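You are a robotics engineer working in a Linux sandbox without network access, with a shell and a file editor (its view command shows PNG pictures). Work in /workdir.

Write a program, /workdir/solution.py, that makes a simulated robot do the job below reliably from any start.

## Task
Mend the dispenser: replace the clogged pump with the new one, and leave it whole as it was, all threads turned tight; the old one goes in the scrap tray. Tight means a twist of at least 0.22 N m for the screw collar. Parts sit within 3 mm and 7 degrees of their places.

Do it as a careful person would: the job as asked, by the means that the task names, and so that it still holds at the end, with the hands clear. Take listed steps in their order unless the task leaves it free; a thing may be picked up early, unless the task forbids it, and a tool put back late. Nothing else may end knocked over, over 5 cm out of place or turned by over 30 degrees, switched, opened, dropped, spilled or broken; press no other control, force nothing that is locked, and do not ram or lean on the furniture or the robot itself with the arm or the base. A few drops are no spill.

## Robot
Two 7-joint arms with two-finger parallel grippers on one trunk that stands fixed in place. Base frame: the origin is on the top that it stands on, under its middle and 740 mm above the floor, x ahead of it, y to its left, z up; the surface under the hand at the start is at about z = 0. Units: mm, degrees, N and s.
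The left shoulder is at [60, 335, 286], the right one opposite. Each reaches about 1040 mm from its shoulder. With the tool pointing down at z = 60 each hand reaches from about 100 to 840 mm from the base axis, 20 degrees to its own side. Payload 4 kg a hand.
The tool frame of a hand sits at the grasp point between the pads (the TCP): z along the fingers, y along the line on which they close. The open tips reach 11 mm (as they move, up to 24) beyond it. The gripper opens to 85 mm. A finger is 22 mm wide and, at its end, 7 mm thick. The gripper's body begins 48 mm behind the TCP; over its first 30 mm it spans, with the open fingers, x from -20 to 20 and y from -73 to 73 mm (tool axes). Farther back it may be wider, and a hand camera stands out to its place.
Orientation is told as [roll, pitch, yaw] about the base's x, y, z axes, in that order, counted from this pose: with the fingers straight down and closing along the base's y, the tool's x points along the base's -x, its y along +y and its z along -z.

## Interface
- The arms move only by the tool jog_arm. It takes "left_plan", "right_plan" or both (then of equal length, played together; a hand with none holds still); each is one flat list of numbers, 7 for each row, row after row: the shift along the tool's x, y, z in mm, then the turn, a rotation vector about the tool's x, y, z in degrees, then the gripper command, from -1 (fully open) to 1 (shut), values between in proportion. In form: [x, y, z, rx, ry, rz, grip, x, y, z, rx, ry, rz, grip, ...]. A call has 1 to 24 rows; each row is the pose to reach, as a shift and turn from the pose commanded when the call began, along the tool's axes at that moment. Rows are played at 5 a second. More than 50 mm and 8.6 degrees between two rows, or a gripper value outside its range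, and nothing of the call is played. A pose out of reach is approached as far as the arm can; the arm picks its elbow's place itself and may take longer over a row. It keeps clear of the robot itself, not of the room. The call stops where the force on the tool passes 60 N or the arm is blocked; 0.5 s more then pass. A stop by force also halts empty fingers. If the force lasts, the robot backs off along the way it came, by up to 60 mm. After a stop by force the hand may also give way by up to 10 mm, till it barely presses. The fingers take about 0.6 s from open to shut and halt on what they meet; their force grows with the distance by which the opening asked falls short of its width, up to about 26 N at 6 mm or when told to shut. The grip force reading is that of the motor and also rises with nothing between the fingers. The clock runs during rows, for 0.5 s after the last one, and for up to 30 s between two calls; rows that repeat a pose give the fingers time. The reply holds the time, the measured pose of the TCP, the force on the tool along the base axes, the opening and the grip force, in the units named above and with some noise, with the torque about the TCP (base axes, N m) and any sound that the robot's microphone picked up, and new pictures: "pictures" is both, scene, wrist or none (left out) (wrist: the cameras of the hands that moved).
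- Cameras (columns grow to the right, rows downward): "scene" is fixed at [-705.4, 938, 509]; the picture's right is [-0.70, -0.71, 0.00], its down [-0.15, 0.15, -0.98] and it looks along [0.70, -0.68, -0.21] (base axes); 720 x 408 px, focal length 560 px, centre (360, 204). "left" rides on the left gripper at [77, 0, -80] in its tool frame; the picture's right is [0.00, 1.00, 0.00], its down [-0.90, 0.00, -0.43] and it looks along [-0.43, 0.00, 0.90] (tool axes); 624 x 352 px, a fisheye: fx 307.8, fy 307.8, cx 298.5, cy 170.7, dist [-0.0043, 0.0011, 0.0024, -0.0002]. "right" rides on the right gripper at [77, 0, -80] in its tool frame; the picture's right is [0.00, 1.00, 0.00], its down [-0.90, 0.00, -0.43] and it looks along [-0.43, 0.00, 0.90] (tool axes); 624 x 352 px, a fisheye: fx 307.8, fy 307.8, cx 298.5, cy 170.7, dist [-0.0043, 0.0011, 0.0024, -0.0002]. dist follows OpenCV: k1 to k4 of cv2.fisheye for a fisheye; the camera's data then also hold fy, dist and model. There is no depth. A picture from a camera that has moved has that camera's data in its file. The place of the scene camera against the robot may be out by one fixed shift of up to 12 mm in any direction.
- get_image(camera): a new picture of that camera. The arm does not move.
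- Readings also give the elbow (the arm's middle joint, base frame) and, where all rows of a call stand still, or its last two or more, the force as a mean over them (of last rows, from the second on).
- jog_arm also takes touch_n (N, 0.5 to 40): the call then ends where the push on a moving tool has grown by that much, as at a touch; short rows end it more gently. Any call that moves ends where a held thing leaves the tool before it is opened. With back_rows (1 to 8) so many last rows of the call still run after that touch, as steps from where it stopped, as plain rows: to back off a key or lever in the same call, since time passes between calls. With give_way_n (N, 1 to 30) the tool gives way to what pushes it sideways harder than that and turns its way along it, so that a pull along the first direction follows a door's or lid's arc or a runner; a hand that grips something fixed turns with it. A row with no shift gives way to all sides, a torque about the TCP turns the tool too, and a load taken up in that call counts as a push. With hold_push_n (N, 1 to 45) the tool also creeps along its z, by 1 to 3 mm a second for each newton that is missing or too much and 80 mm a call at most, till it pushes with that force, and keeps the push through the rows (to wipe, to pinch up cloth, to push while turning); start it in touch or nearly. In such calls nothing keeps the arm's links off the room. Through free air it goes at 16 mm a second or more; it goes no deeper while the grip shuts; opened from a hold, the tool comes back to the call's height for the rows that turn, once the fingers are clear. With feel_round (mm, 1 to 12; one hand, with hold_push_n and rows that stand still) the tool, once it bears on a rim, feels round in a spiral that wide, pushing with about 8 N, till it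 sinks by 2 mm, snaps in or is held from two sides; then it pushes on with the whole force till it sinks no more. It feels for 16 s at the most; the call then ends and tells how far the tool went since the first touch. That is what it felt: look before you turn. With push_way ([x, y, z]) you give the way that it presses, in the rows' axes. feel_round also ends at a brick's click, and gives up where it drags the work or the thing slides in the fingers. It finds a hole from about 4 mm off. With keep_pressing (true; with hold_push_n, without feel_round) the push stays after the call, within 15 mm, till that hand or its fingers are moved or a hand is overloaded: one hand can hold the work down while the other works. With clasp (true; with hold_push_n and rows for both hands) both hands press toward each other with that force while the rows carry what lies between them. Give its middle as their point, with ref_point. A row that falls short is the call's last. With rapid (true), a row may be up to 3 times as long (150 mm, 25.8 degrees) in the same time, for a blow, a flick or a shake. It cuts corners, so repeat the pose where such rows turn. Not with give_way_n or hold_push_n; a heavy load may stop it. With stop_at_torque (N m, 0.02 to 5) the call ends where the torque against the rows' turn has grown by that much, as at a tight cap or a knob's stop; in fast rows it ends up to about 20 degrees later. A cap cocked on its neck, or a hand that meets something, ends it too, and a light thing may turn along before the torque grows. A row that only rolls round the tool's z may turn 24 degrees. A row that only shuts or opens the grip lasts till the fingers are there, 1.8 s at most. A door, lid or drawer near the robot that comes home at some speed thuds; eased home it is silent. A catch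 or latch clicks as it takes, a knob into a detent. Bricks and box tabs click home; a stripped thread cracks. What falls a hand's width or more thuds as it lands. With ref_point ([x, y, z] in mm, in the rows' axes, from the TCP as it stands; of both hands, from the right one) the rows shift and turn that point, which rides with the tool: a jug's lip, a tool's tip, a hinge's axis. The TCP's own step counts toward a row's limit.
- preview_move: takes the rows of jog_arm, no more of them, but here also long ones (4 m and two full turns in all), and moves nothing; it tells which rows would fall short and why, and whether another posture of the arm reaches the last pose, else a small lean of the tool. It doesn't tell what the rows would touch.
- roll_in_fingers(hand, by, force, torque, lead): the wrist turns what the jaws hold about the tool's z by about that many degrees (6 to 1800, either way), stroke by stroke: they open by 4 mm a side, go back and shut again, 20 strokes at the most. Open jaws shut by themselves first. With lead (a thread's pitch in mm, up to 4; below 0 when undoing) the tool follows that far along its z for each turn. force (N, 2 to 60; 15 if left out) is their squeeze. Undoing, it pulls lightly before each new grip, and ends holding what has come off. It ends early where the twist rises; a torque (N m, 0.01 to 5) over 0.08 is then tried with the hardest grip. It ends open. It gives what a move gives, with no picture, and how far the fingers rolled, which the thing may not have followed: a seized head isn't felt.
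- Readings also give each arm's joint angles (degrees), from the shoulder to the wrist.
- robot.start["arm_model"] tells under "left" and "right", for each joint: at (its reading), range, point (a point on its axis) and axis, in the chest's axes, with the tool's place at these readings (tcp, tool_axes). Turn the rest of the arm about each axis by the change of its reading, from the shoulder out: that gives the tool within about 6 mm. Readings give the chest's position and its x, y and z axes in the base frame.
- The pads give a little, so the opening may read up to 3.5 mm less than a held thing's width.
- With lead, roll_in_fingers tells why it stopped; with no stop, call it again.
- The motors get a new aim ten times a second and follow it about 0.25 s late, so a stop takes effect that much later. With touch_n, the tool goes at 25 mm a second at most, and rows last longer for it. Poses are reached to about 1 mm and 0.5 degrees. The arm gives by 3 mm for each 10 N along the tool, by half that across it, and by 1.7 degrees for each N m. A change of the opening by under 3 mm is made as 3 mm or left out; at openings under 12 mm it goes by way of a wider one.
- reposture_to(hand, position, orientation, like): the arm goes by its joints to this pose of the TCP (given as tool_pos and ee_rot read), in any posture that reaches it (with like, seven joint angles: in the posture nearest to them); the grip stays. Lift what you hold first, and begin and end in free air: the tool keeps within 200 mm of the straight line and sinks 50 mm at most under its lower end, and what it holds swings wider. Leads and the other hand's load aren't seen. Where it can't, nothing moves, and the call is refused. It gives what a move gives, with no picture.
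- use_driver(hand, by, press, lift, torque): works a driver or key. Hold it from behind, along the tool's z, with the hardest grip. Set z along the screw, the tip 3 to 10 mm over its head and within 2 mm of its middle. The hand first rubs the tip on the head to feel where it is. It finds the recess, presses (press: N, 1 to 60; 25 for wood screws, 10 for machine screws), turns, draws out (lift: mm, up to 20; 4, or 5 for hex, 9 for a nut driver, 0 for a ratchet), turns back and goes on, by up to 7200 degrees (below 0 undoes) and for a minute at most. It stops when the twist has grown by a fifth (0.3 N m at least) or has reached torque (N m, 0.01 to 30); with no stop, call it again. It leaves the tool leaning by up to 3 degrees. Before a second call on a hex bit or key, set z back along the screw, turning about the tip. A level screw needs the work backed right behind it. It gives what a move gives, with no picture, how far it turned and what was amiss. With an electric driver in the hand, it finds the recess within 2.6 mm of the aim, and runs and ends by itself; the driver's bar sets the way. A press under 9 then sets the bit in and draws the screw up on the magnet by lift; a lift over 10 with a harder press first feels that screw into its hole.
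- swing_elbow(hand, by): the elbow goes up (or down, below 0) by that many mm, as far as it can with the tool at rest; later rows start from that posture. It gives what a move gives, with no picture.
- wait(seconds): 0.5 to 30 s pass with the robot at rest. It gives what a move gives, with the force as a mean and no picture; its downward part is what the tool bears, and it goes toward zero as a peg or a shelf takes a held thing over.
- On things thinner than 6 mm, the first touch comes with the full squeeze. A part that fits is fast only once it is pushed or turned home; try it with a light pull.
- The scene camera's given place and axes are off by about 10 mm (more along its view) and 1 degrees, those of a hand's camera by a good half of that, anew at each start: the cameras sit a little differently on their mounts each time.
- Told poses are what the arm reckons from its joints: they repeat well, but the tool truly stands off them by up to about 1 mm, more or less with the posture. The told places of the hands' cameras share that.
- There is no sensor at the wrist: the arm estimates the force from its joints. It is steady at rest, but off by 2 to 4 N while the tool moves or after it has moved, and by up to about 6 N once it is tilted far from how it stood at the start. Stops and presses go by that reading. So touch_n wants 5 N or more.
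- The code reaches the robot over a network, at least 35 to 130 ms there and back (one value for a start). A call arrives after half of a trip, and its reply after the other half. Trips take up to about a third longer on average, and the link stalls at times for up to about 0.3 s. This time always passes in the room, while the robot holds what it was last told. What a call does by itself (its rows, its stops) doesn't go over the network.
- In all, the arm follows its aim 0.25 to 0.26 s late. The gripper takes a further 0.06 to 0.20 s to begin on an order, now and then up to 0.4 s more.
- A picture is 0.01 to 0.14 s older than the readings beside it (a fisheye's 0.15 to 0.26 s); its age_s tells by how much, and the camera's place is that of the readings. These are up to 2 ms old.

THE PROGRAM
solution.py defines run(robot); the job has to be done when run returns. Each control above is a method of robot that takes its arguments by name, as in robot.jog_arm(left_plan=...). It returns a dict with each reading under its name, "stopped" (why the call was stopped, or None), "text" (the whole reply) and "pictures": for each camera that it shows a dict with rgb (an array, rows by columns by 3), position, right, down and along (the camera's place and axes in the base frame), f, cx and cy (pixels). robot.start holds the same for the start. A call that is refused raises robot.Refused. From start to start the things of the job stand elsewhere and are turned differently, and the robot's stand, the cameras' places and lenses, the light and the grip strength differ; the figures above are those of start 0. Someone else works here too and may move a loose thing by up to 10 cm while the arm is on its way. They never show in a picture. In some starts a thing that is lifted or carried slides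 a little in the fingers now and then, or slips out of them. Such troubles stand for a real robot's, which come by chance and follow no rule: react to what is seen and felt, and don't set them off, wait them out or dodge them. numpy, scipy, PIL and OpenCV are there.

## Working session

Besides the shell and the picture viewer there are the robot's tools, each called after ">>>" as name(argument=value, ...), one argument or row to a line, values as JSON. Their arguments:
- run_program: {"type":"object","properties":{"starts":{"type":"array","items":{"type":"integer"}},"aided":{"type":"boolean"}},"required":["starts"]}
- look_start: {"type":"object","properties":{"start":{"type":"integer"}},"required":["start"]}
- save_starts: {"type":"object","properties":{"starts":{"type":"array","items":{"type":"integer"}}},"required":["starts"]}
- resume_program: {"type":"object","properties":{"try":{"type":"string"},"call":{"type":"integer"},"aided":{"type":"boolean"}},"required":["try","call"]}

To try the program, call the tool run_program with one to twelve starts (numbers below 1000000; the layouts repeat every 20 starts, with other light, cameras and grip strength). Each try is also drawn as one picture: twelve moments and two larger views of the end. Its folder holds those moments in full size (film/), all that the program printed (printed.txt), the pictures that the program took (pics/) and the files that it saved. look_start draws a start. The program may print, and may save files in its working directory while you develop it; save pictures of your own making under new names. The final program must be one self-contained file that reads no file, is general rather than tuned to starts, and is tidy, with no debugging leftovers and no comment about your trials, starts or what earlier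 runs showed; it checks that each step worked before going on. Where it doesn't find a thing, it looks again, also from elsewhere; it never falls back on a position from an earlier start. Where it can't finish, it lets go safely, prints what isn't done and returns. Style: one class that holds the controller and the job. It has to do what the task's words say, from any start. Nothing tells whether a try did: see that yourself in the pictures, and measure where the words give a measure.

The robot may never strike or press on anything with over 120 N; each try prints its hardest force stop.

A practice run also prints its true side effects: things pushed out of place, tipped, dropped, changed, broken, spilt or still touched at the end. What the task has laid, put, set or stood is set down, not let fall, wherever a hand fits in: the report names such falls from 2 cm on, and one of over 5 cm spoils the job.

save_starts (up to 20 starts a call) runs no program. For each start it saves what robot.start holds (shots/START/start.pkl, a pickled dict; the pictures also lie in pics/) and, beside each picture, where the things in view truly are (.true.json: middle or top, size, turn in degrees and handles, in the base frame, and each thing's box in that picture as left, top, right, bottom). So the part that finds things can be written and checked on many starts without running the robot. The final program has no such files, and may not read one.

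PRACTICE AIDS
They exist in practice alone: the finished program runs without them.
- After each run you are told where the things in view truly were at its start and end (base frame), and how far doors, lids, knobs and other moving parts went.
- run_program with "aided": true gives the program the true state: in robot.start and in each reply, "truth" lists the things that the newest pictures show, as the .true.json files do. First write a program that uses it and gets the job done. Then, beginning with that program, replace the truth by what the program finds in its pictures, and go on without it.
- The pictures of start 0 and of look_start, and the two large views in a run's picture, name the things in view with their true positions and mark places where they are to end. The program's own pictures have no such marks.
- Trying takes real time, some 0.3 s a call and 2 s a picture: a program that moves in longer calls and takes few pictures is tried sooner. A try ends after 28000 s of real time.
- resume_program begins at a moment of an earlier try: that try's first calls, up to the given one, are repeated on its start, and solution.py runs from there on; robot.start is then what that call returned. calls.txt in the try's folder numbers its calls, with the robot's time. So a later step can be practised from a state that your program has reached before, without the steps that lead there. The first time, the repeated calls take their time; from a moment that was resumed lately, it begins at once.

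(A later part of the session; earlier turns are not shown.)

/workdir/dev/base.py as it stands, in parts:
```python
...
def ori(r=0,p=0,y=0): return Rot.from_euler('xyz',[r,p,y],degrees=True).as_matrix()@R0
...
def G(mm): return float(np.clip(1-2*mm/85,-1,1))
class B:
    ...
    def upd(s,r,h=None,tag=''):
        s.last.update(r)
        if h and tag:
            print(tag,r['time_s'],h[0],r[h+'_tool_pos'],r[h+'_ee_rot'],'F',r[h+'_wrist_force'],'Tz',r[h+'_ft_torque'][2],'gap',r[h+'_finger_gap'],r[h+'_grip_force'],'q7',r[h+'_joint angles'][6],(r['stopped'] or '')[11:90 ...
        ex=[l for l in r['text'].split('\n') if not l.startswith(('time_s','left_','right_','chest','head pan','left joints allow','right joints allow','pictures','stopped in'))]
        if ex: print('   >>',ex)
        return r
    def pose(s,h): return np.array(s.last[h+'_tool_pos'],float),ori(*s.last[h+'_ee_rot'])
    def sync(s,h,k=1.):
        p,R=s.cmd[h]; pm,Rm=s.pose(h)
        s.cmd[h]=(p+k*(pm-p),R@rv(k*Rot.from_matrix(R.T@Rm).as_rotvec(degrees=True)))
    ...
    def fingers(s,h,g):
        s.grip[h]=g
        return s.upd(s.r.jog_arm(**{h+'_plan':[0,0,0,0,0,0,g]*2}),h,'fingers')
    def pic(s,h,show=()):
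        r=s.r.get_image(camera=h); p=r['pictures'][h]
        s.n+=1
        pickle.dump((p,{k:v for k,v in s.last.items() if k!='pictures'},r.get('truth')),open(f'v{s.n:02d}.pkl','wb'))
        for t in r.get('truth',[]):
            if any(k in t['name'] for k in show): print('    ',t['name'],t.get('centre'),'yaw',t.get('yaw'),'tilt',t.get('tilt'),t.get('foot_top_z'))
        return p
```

```bash
cd /workdir; d=$(ls -d runs/* | tail -1); head -32 $d/printed.txt
```

```text
go 194.4 l [154.2, 105.2, 181.0] [-0.1, 0.3, -99.8] F [0.5, -0.2, -3.2] Tz -0.02 gap 46.3 22.8 q7 -149.9 row 20 (left hand): the force on the tool changed by as much as was asked; the 
     screw collar [154.0, 105.0, 155.0] yaw 50.0 tilt 0 [145.0, 164.0]
roll 217.4 l [153.9, 104.9, 180.3] [-0.1, 0.1, 79.8] F [-1.3, -0.8, -0.5] Tz 0.02 gap 68.5 0.1 q7 29.5 
   >> ['fingers rolled: 360.0', 'strokes: 3']
     screw collar [154.0, 105.0, 154.0] yaw 50.0 tilt 0 [144.0, 163.0]
     slow hardener can [154.0, 105.0, 79.0] yaw -91.0 tilt 0 [9.0, 149.0]
roll 242.3 l [154.0, 105.0, 176.7] [0.1, -0.4, -100.1] F [-0.7, -0.2, 0.8] Tz -0.13 gap 68.5 0.0 q7 143.9 
   >> ['fingers rolled: 360.0', 'strokes: 3']
     screw collar [154.0, 105.0, 150.0] yaw 50.0 tilt 0 [140.0, 159.0]
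     slow hardener can [154.0, 105.0, 79.0] yaw -91.0 tilt 0 [9.0, 149.0]
roll 282.8 l [154.1, 105.0, 174.0] [-1.0, -0.2, 7.8] F [0.4, -1.0, -1.8] Tz -0.1 gap 69.2 0.0 q7 70.6 t the wrist rose to the torque asked for
   >> ['fingers rolled: 284.0', 'strokes: 4', 'stopped: the twist at the wrist rose to the torque asked for']
     screw collar [154.0, 105.0, 146.0] yaw 112.0 tilt 0 [137.0, 156.0]
     slow hardener can [154.0, 105.0, 79.0] yaw -90.0 tilt 0 [9.0, 149.0]
the twist at the wrist rose to the torque asked for
go 287.9 l [154.2, 105.1, 180.0] [0.1, 0.2, -179.9] F [-0.2, -1.1, -0.9] Tz -0.07 gap 58.4 0.1 q7 -72.6 
go 290.4 l [153.8, 105.4, 172.7] [0.1, 0.1, 180.0] F [0.1, 1.8, 1.0] Tz 0.01 gap 58.4 0.0 q7 -74.1 row 10 (left hand): the force on the tool changed by as much as was asked; the 
fingers 292.1 l [153.9, 105.0, 172.9] [0.0, 0.1, 179.9] F [0.0, 0.9, 0.1] Tz -0.01 gap 46.1 22.6 q7 -74.2 
go 293.2 l [154.0, 105.0, 173.0] [0.0, -0.1, -178.3] F [0.0, 0.8, 1.0] Tz -0.25 gap 46.1 22.8 q7 -75.5 
go 294.4 l [153.9, 104.9, 173.0] [-0.1, -0.2, -176.6] F [0.3, -0.4, -1.2] Tz -0.21 gap 46.1 22.6 q7 -77.3 
go 295.6 l [153.9, 104.9, 173.0] [-0.1, -0.2, -174.3] F [0.6, -0.8, -0.4] Tz -0.02 gap 46.1 22.6 q7 -79.4 
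go 296.8 l [153.9, 105.0, 173.0] [-0.1, -0.2, -172.3] F [-0.5, 1.1, 0.3] Tz -0.1 gap 46.1 21.7 q7 -81.3 
go 297.9 l [153.9, 105.0, 173.1] [-0.1, -0.2, -170.1] F [-0.8, -0.8, -1.0] Tz -0.1 gap 46.1 22.2 q7 -83.3 
go 299.1 l [153.9, 105.0, 173.1] [-0.1, -0.2, -168.1] F [0.1, -1.4, -0.2] Tz -0.15 gap 46.1 22.4 q7 -85.3 
go 300.1 l [153.9, 105.0, 173.1] [-0.1, -0.2, -166.3] F [0.3, 0.7, 0.1] Tz -0.08 gap 46.1 23.0 q7 -87.0 
go 301.3 l [153.9, 105.0, 173.1] [-0.1, -0.2, -164.3] F [-1.2, -1.1, -0.7] Tz -0.03 gap 46.1 23.0 q7 -88.9 
     screw collar [154.0, 105.0, 147.0] yaw 127.0 tilt 0 [137.0, 156.0]
     slow hardener can [154.0, 105.0, 79.0] yaw -89.0 tilt 0 [9.0, 149.0]
go 302.5 l [153.9, 104.9, 173.1] [-0.1, -0.2, -166.2] F [-0.1, 1.0, 0.4] Tz -0.03 gap 46.1 23.0 q7 -87.1 
go 303.5 l [153.9, 104.9, 173.1] [-0.1, -0.1, -168.0] F [-0.2, -0.4, 0.1] Tz -0.02 gap 46.1 22.7 q7 -85.4 
go 304.7 l [153.9, 104.9, 173.1] [-0.1, -0.1, -169.9] F [-2.4, -0.5, -0.7] Tz 0.04 gap 46.1 22.7 q7 -83.5 
     screw collar [154.0, 105.0, 147.0] yaw 122.0 tilt 0 [137.0, 156.0]
```

```bash
cd /workdir; cat > dev/aided.py <<'EOF'
h='left'
def T(b,name,cam=h):
    for c in (cam,'scene'):
        r=b.r.get_image(camera=c)
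        if c==h:
            b.n+=1
            pickle.dump((r['pictures'][c],{k:v for k,v in b.last.items() if k!='pictures'},r.get('truth')),open(f'v{b.n:02d}.pkl','wb'))
        for t in r['truth']:
            if t['name']==name and 'centre' in t:
                c=np.array(t['centre'])
                print('    ',name,c,'yaw',t['yaw'],'tilt',t['tilt'],'rel',np.round(b.pose(h)[1].T@(c-b.pose(h)[0]),1),'gap',b.last['left_finger_gap'],'t',b.last['time_s'])
                if name=='pump head':
                    a=np.radians(t['yaw']+90); c=c+26.7*np.array([np.cos(a),np.sin(a),0])
                return c,t
    raise SystemExit('lost '+name)
def run(robot):
    try: job(robot)
    except SystemExit as e: print(e)
def job(robot):
    b=B(robot); R=ori(0,0,180); D=np.array([154,105.])
    def go(xy,z,Rr=None,**k):
        k.setdefault('tag','')
        r=b.go(h,[xy[0],xy[1],z],R if Rr is None else Rr,**k)
        if r['stopped'] and 'touch_n' not in k or r['stopped'] and 'changed by as much' not in r['stopped']:
            print('STOP',r['stopped'],r['time_s'],r['left_tool_pos'],r['left_finger_gap']); robot.wait(seconds=2); b.pic(h,['pump','sleeve','collar']); b.pic('scene',['pump','sleeve','collar']); raise SystemExit('stop')
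        return r
    def fine(xy,z,Rr=None,**k): b.fine(h,np.array([xy[0],xy[1],z]),R if Rr is None else Rr,tag='',**k)
    def park(name,xy,z):
        go(xy,270);T(b,name);go(xy,z+15);go(xy,z-8,step=1.3,touch_n=5,tag='park');b.fingers(h,G(b.last['left_finger_gap']+18));go(xy,z+60,step=20);T(b,name);go(xy,270)
    def fetch(name,xy,z,w):
        go(xy,270,g=G(w+22));go(xy,z+120);c,t=T(b,name)
        Rr=ori(0,0,t['yaw']+270) if name=='pump head' else R
        fine(c,z+45,Rr);c2,t=T(b,name)
        if np.linalg.norm(c2-c)>2: c=c2;Rr=ori(0,0,t['yaw']+270) if name=='pump head' else R;fine(c,z+45,Rr)
        go(c,z,Rr,step=10,touch_n=8);T(b,name);b.fingers(h,1);go(c,z+40,Rr,step=15);T(b,name);go(c,280);go(D,280);T(b,name)
    go([260,250],420,ori(0,0,-90));b.pic(h)
    go([200,150],420);b.pic(h)
    for y in (-100,100,180):
        go(D,300,ori(0,0,180 if y==100 else y));go(D,290,ori(0,0,y));b.pic(h)
    fine(D,265,g=G(55));go(D,237,step=10,touch_n=8);b.fingers(h,1);T(b,'pump head');go(D,275,step=10);T(b,'pump head')
    park('pump head',[370,160],35)
    go(D,270,g=G(45));fine(D,250);b.pic(h);go(D,190,step=10,touch_n=8);b.fingers(h,1);go(D,260,step=10);T(b,'stroke sleeve')
    park('stroke sleeve',[370,235],27)
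    go(D,270,g=G(58));fine(D,245);go(D,182,step=10,touch_n=8);go(D,165,step=1,touch_n=5,tag='palm')
    for i in range(3):
        r=b.upd(robot.roll_in_fingers(hand=h,by=-1080,force=25,lead=-4),h,'roll')
        if r['left_finger_gap']<49:break
    b.sync(h);b.grip[h]=1;Rr=ori(0,0,b.last['left_ee_rot'][2])
    go(D,170,Rr,step=1,touch_n=5,tag='seat');b.fingers(h,G(58));go(D,185,ori(0,0,180));fine(D,174.5);b.fingers(h,1);T(b,'screw collar')
    go(D,270,step=10);T(b,'screw collar')
    park('screw collar',[370,310],30)
    S=ori(0,-85,-143); a=S[:,2]; P=np.array([154,105,195.])-14*a
    go([300,200],330,ori(0,-30,-143),g=G(50));q=P-70*a;go(q,q[2]+40,S);go(q,q[2],S);b.pic(h);go(P,P[2],S,step=10,touch_n=10,tag='side');b.fingers(h,1);T(b,'clogged pump')
    go(P,P[2]+150,S,step=12,tag='out');T(b,'clogged pump')
    go([230,20],350,ori(0,-45,-160),tag='mid');go([205,-195],250,tag='over');c,t=T(b,'clogged pump')
    go([205,-195],60);T(b,'clogged pump');go([205,-195],25,step=1.5,touch_n=5,tag='lay');b.fingers(h,G(40));go([205,-195],120,step=20);T(b,'clogged pump');go([205,-195],300)
    N=[194,305]
    go([250,100],320);go(N,320,g=G(45));b.pic(h);fine(N,260);b.pic(h);go(N,205,step=10,touch_n=8);b.fingers(h,1);go(N,360,step=12,tag='out');T(b,'new pump')
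    go(D,365);fine(D,350);T(b,'new pump');go(D,225,step=5,touch_n=6,tag='in');go(D,200,step=1.3,touch_n=5,tag='in');b.fingers(h,G(45));go(D,270,step=20);T(b,'new pump')
    fetch('screw collar',[370,310],30,47)
    fine(D,258);go(D,190,step=4,touch_n=6,tag='on');go(D,165,step=1.3,touch_n=5,tag='on');T(b,'screw collar');b.fingers(h,G(58));go(D,182)
    for i in range(3):
        r=b.upd(robot.roll_in_fingers(hand=h,by=1080,force=25,lead=4,torque=0.35),h,'roll')
        if r['stopped']:break
    b.sync(h);b.grip[h]=G(68);T(b,'screw collar')
    go(D,260,ori(0,0,b.last['left_ee_rot'][2]),step=20)
    while abs(b.last['left_joint angles'][6]+60)>60: go(D,260,ori(0,0,b.last['left_ee_rot'][2]+np.clip(b.last['left_joint angles'][6]+60,-100,100)))
    go(D,260);T(b,'new pump')
    fetch('stroke sleeve',[370,235],27,21)
    fine(D,256);go(D,235,step=1.3,touch_n=5,tag='on');go(D,185,step=3,touch_n=5,tag='on');b.fingers(h,G(45));go(D,270,step=20);T(b,'stroke sleeve')
    fetch('pump head',[370,160],35,32)
    fine(D,265);go(D,225,step=1.3,touch_n=5,tag='on');b.fingers(h,G(55));go(D,290,step=20);T(b,'pump head')
    go(D,380)
EOF
cat dev/base.py dev/aided.py > solution.py
```

```text
(no output)
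```

>>> run_program(
  starts=[10],
  aided=true,
)

```text
start 10: the program ran to its end; ended at 364 s after 184 calls; force stops 0; side effects: none; picture: runs/009_start10/film.png
truly, at the start (base frame, mm): new pump middle [194.0, 305.0, 116.0], turned -90.0 degrees; stroke sleeve middle [154.0, 105.0, 173.0], turned -90.0 degrees; pump head middle [127.0, 105.0, 218.0], turned -90.0 degrees; screw collar middle [154.0, 105.0, 146.0], turned -90.0 degrees; clogged pump middle [154.0, 105.0, 123.0], turned -90.0 degrees; scrap tray top [134.0, -195.0, 4.0], turned -90.0 degrees; leaflet middle [393.0, -165.0, 133.0], turned -90.0 degrees
truly, at the end (base frame, mm): new pump middle [154.0, 105.0, 122.0], turned -90.0 degrees; stroke sleeve middle [154.0, 105.0, 173.0], turned -85.0 degrees; pump head middle [127.0, 105.0, 218.0], turned -91.0 degrees; screw collar middle [154.0, 105.0, 146.0], turned -27.0 degrees; clogged pump middle [278.0, -194.0, 43.0], turned -90.0 degrees; scrap tray top [134.0, -195.0, 4.0], turned -90.0 degrees; slow hardener can middle [154.0, 105.0, 79.0], turned -91.0 degrees; leaflet middle [456.0, -176.0, 133.0], turned -78.0 degrees
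4.4, 105.2, 175.5] [0.2, -0.7, 46.4] F [1.2, 1.4, 0.7] Tz 0.09 gap 66.4 0.1 q7 52.2 t the wrist rose to the torque asked for
   >> ['fingers rolled: 709.0', 'strokes: 6', 'stopped: the twist at the wrist rose to the torque asked for']
     screw collar [154. 105. 146.] yaw -27.0 tilt 0 rel [ 0.8  0.  29.5] gap 66.4 t 309.6
     new pump [154. 105. 122.] yaw -90.0 tilt 0 rel [1.000e-01 2.000e-01 1.381e+02] gap 69.2 t 318.3
     stroke sleeve [370. 236.  10.] yaw -90.0 tilt 0 rel [ 1.000e-01 -8.000e-01  1.364e+02] gap 43.2 t 322.0
     stroke sleeve [370. 236.  10.] yaw -90.0 tilt 0 rel [ 0.  -0.4 62. ] gap 43.2 t 324.5
     stroke sleeve [370. 236.  10.] yaw -90.0 tilt 0 rel [ 0.7  0.5 16.7] gap 43.2 t 327.1
fingers 328.3 l [369.3, 237.0, 26.4] [-0.1, 0.1, 179.9] F [-0.4, 0.8, -0.4] Tz 0.27 gap 21.2 40.2 q7 49.1 
     stroke sleeve [371. 237.  51.] yaw -90.0 tilt 1 rel [ 1.  -0.5 16.4] gap 21.2 t 329.4
     stroke sleeve [157. 105. 264.] yaw -90.0 tilt 1 rel [ 1.4 -0.3 16.6] gap 21.2 t 333.9
on 339.8 l [153.4, 104.6, 245.7] [0.0, 0.0, -179.6] F [0.2, 1.4, -1.2] Tz 0.15 gap 21.2 40.7 q7 -5.9 row 11 (left hand): the force on the tool changed by as much as was asked; the 
on 340.8 l [153.4, 104.6, 245.6] [0.0, 0.0, -179.6] F [-0.1, 1.9, -0.3] Tz 0.06 gap 20.8 40.7 q7 -6.0 row 2 (left hand): the force on the tool changed by as much as was asked; the c
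fingers 342.1 l [153.4, 104.6, 245.6] [0.0, 0.0, -179.6] F [0.1, 2.0, -0.7] Tz 0.07 gap 44.8 0.1 q7 -6.0 
     stroke sleeve [154. 105. 173.] yaw -85.0 tilt 0 rel [-0.5  0.3 97.6] gap 44.8 t 343.0
     pump head [344. 161.  16.] yaw -90.0 tilt 0 rel [-25.9  -0.9 138.3] gap 53.6 t 346.0
     pump head [344. 161.  16.] yaw -90.0 tilt 0 rel [-26.4   0.2  64.1] gap 53.6 t 347.0
     pump head [344. 161.  16.] yaw -90.0 tilt 0 rel [-26.6   0.1  19. ] gap 53.6 t 349.4
fingers 350.8 l [370.6, 160.6, 35.4] [0.2, 0.1, -179.7] F [-0.3, -0.1, 0.3] Tz 0.12 gap 31.6 41.0 q7 35.3 
     pump head [345. 161.  56.] yaw -90.0 tilt 0 rel [-26.1  -0.4  19.7] gap 31.6 t 352.0
     pump head [127. 106. 260.] yaw -91.0 tilt 0 rel [-26.   -0.6  19.7] gap 31.6 t 355.5
on 360.5 l [153.6, 105.1, 254.2] [0.1, 0.0, -179.7] F [-1.0, 0.1, 1.9] Tz 0.12 gap 31.6 40.5 q7 -7.8 row 10 (left hand): the force on the tool changed by as much as was asked; the 
fingers 361.6 l [153.6, 105.1, 254.2] [0.1, 0.0, -179.7] F [-1.0, 0.1, 2.1] Tz 0.12 gap 55.2 0.1 q7 -7.8 
     pump head [127. 105. 218.] yaw -91.0 tilt 3 rel [-27.6  -0.   72.2] gap 55.2 t 362.6
```

```bash
cd /workdir; d=$(ls -d runs/* | tail -1); grep -v '^fingers' $d/printed.txt | sed 's/(left hand).*//' | sed -n '10,48p'; cp $d/film.png /tmp/s.png
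```

```text
palm 70.3 l [154.5, 105.0, 172.7] [-0.1, 0.3, -179.9] F [-0.6, 0.7, 2.3] Tz 0.38 gap 57.6 0.0 q7 -73.2 row 12 
roll 140.4 l [154.7, 106.1, 186.2] [-0.4, 0.0, -101.0] F [-1.0, 1.0, -2.0] Tz 0.14 gap 46.4 40.7 q7 -146.6  off its thread and is still held
   >> ['fingers rolled: -800.0', 'strokes: 5', 'stopped: it has come off its thread and is still held']
seat 142.4 l [154.7, 105.6, 181.2] [-0.5, -0.1, -101.0] F [-1.7, -0.5, 0.6] Tz 0.31 gap 46.4 39.9 q7 -147.0 row 7 
     screw collar [155. 106. 155.] yaw -12.0 tilt 0 rel [ 0.7 -0.6 20.2] gap 46.0 t 150.0
     screw collar [154. 105. 250.] yaw -11.0 tilt 1 rel [ 0.7  0.4 20.3] gap 46.0 t 152.6
     screw collar [371. 310. 250.] yaw -11.0 tilt 1 rel [ 0.5 -0.1 20.3] gap 46.0 t 155.0
park 160.3 l [370.7, 309.8, 30.3] [0.1, 0.0, 179.7] F [-1.3, -0.3, 0.8] Tz 0.21 gap 46.0 40.4 q7 4.0 row 15 
     screw collar [371. 310.  10.] yaw -12.0 tilt 0 rel [ 1.  -0.3 79.9] gap 64.0 t 162.8
side 172.4 l [164.8, 113.3, 196.4] [0.7, -84.9, -144.0] F [-3.4, 2.6, -2.3] Tz 0.92 gap 50.0 0.0 q7 -1.3 
     clogged pump [154. 105. 123.] yaw -91.0 tilt 0 rel [71.8 -0.2 20.8] gap 11.6 t 174.0
out 177.2 l [165.8, 113.3, 346.3] [-1.6, -85.0, -141.2] F [-4.2, 0.5, -2.5] Tz 0.61 gap 11.6 41.0 q7 -18.7 
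     clogged pump [154. 104. 273.] yaw -91.0 tilt 0 rel [71.7  0.5 21.4] gap 11.6 t 177.2
mid 179.0 l [229.9, 19.8, 349.7] [-0.2, -45.0, -159.8] F [-3.5, 0.7, -2.2] Tz 0.54 gap 11.6 40.9 q7 -49.6 
over 181.1 l [205.2, -195.0, 249.7] [0.2, -0.1, -180.0] F [-1.2, -0.5, 0.3] Tz 0.03 gap 11.6 40.5 q7 -76.3 
     clogged pump [ 278. -195.  228.] yaw -94.0 tilt 85 rel [72.8 -0.1 21.6] gap 11.6 t 181.1
     clogged pump [ 278. -194.   42.] yaw -91.0 tilt 88 rel [72.2 -0.4 18.3] gap 11.6 t 182.7
lay 184.0 l [205.6, -194.4, 59.5] [0.1, 0.6, -179.9] F [0.4, 1.3, -0.2] Tz 0.23 gap 11.6 41.3 q7 -77.6 row 3 
     clogged pump [ 278. -194.   43.] yaw -90.0 tilt 90 rel [72.3 -1.2 77. ] gap 40.4 t 186.7
out 203.8 l [193.6, 305.7, 359.9] [0.3, -0.1, 179.7] F [-1.1, 0.5, -2.5] Tz -0.13 gap 12.0 41.0 q7 -29.5 
     new pump [194. 305. 270.] yaw -90.0 tilt 0 rel [ 0.6  0.2 89.9] gap 12.0 t 203.8
     new pump [154. 106. 260.] yaw -90.0 tilt 0 rel [-0.2 -0.5 90.5] gap 12.0 t 207.9
in 213.3 l [154.0, 104.8, 234.0] [0.0, 0.0, -179.9] F [-1.6, -0.9, 1.2] Tz 0.18 gap 12.0 40.8 q7 -65.4 
in 214.2 l [154.3, 104.6, 224.5] [0.0, 0.0, 179.6] F [0.0, 1.5, 0.9] Tz 0.24 gap 12.0 40.1 q7 -65.4 
in 217.3 l [154.4, 105.0, 212.4] [0.0, 0.1, 179.7] F [-1.7, 1.9, 2.0] Tz 0.23 gap 12.0 41.4 q7 -66.0 row 13 
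     new pump [155. 105. 123.] yaw -90.0 tilt 0 rel [  1.5   0.6 146.7] gap 45.2 t 220.6
     screw collar [371. 310.  10.] yaw -12.0 tilt 0 rel [  2.3   0.4 139.4] gap 69.2 t 224.2
     screw collar [371. 310.  10.] yaw -12.0 tilt 0 rel [ 0.1 -0.4 64.6] gap 69.2 t 226.9
     screw collar [371. 310.  10.] yaw -12.0 tilt 0 rel [ 0.8  0.5 19.6] gap 69.2 t 229.3
     screw collar [372. 311.  50.] yaw -13.0 tilt 0 rel [ 1.3  0.  20.4] gap 45.6 t 232.4
     screw collar [156. 105. 260.] yaw -13.0 tilt 0 rel [ 0.8  0.2 20.7] gap 45.6 t 237.1
on 242.6 l [154.8, 105.1, 190.5] [0.1, -0.1, -179.9] F [-1.2, 0.5, 1.2] Tz 0.27 gap 45.6 40.8 q7 -67.6 
on 245.9 l [153.7, 105.1, 174.7] [-0.1, -0.1, 179.6] F [-2.4, -0.7, 1.9] Tz 0.21 gap 45.6 40.5 q7 -69.1 row 14 
     screw collar [155. 105. 155.] yaw -13.0 tilt 0 rel [ 1.3  0.1 19.7] gap 45.6 t 245.9
roll 309.6 l [154.4, 105.2, 175.5] [0.2, -0.7, 46.4] F [1.2, 1.4, 0.7] Tz 0.09 gap 66.4 0.1 q7 52.2 t the wrist rose to the torque asked for
   >> ['fingers rolled: 709.0', 'strokes: 6', 'stopped: the twist at the wrist rose to the torque asked for']
     screw collar [154. 105. 146.] yaw -27.0 tilt 0 rel [ 0.8  0.  29.5] gap 66.4 t 309.6
     new pump [154. 105. 122.] yaw -90.0 tilt 0 rel [1.000e-01 2.000e-01 1.381e+02] gap 69.2 t 318.3
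     stroke sleeve [370. 236.  10.] yaw -90.0 tilt 0 rel [ 1.000e-01 -8.000e-01  1.364e+02] gap 43.2 t 322.0
```

View /tmp/s.png

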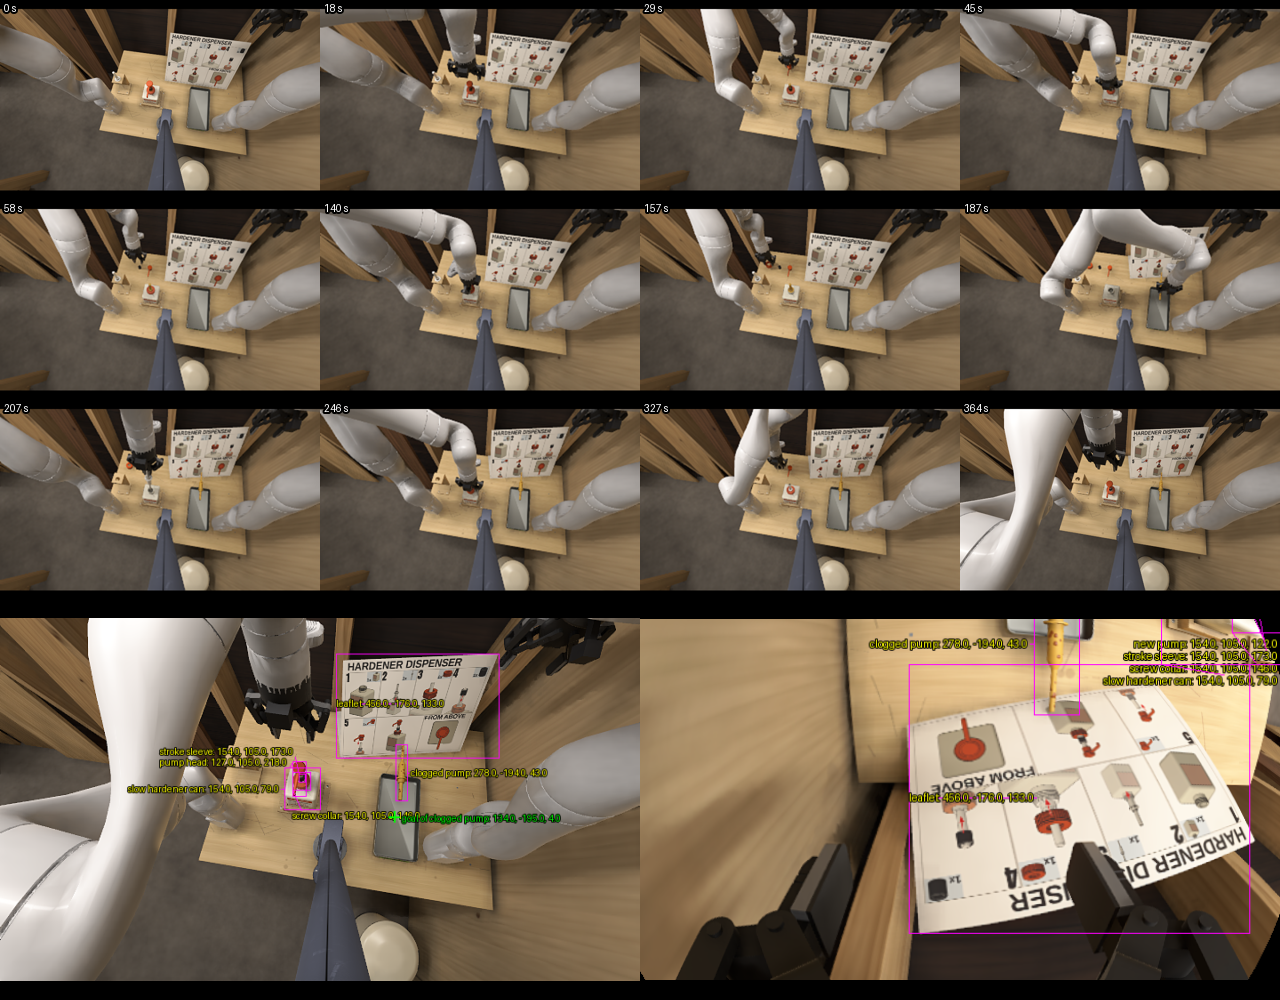

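```bash
cd /workdir; python3 - <<'EOF'
s=open('dev/aided.py').read()
s=s.replace("""go([230,20],350,ori(0,-45,-160),tag='mid');go([205,-195],250,tag='over');c,t=T(b,'clogged pump')
    go([205,-195],60);T(b,'clogged pump');go([205,-195],25,step=1.5,touch_n=5,tag='lay');b.fingers(h,G(40));go([205,-195],120,step=20);T(b,'clogged pump');go([205,-195],300)
""","""go([230,50],350,ori(0,0,180));go([230,50],350,ori(0,0,90));Z=ori(0,0,0);go([220,-100],330,ori(0,0,70));go([205,-195],300,Z,tag='over');c,t=T(b,'clogged pump')
    tr=[t for t in robot.get_image(camera=h)['truth'] if t['name']=='scrap tray'];print(tr)
    go([205,-195],70,Z);T(b,'clogged pump');go([205,-195],25,Z,step=1.5,touch_n=5,tag='lay');b.fingers(h,G(40));go([205,-195],120,Z,step=20);T(b,'clogged pump');go([205,-195],320,Z);go([230,0],320,ori(0,0,90))
""")
s=s.replace("fine(D,256);go(D,235,step=1.3,touch_n=5,tag='on');","fine(D,256);b.pic(h);feel(go(D,235,step=1.3,touch_n=5,tag='on'));")
s=s.replace("fine(D,265);go(D,225,step=1.3,touch_n=5,tag='on');","fine(D,265);b.pic(h);feel(go(D,246,step=1.3,touch_n=5,tag='on'));go(b.cmd[h][0],225,step=1.3,touch_n=8,tag='on');")
s=s.replace("go(D,185,step=3,touch_n=5,tag='on')","go(b.cmd[h][0],185,step=2,touch_n=8,tag='on')")
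s=s.replace("    def park(","""    def feel(r):
        if r['stopped']:
            b.upd(robot.jog_arm(left_plan=[0,0,0,0,0,0,1]*5,hold_push_n=8,feel_round=3),h,'feel');b.sync(h)
    def park(""")
s=s.replace("def run(robot):\n","def run(robot):\n    np.set_printoptions(suppress=True)\n")
open('dev/aided.py','w').write(s)
EOF
cat dev/base.py dev/aided.py > solution.py
```

```text
(no output)
```

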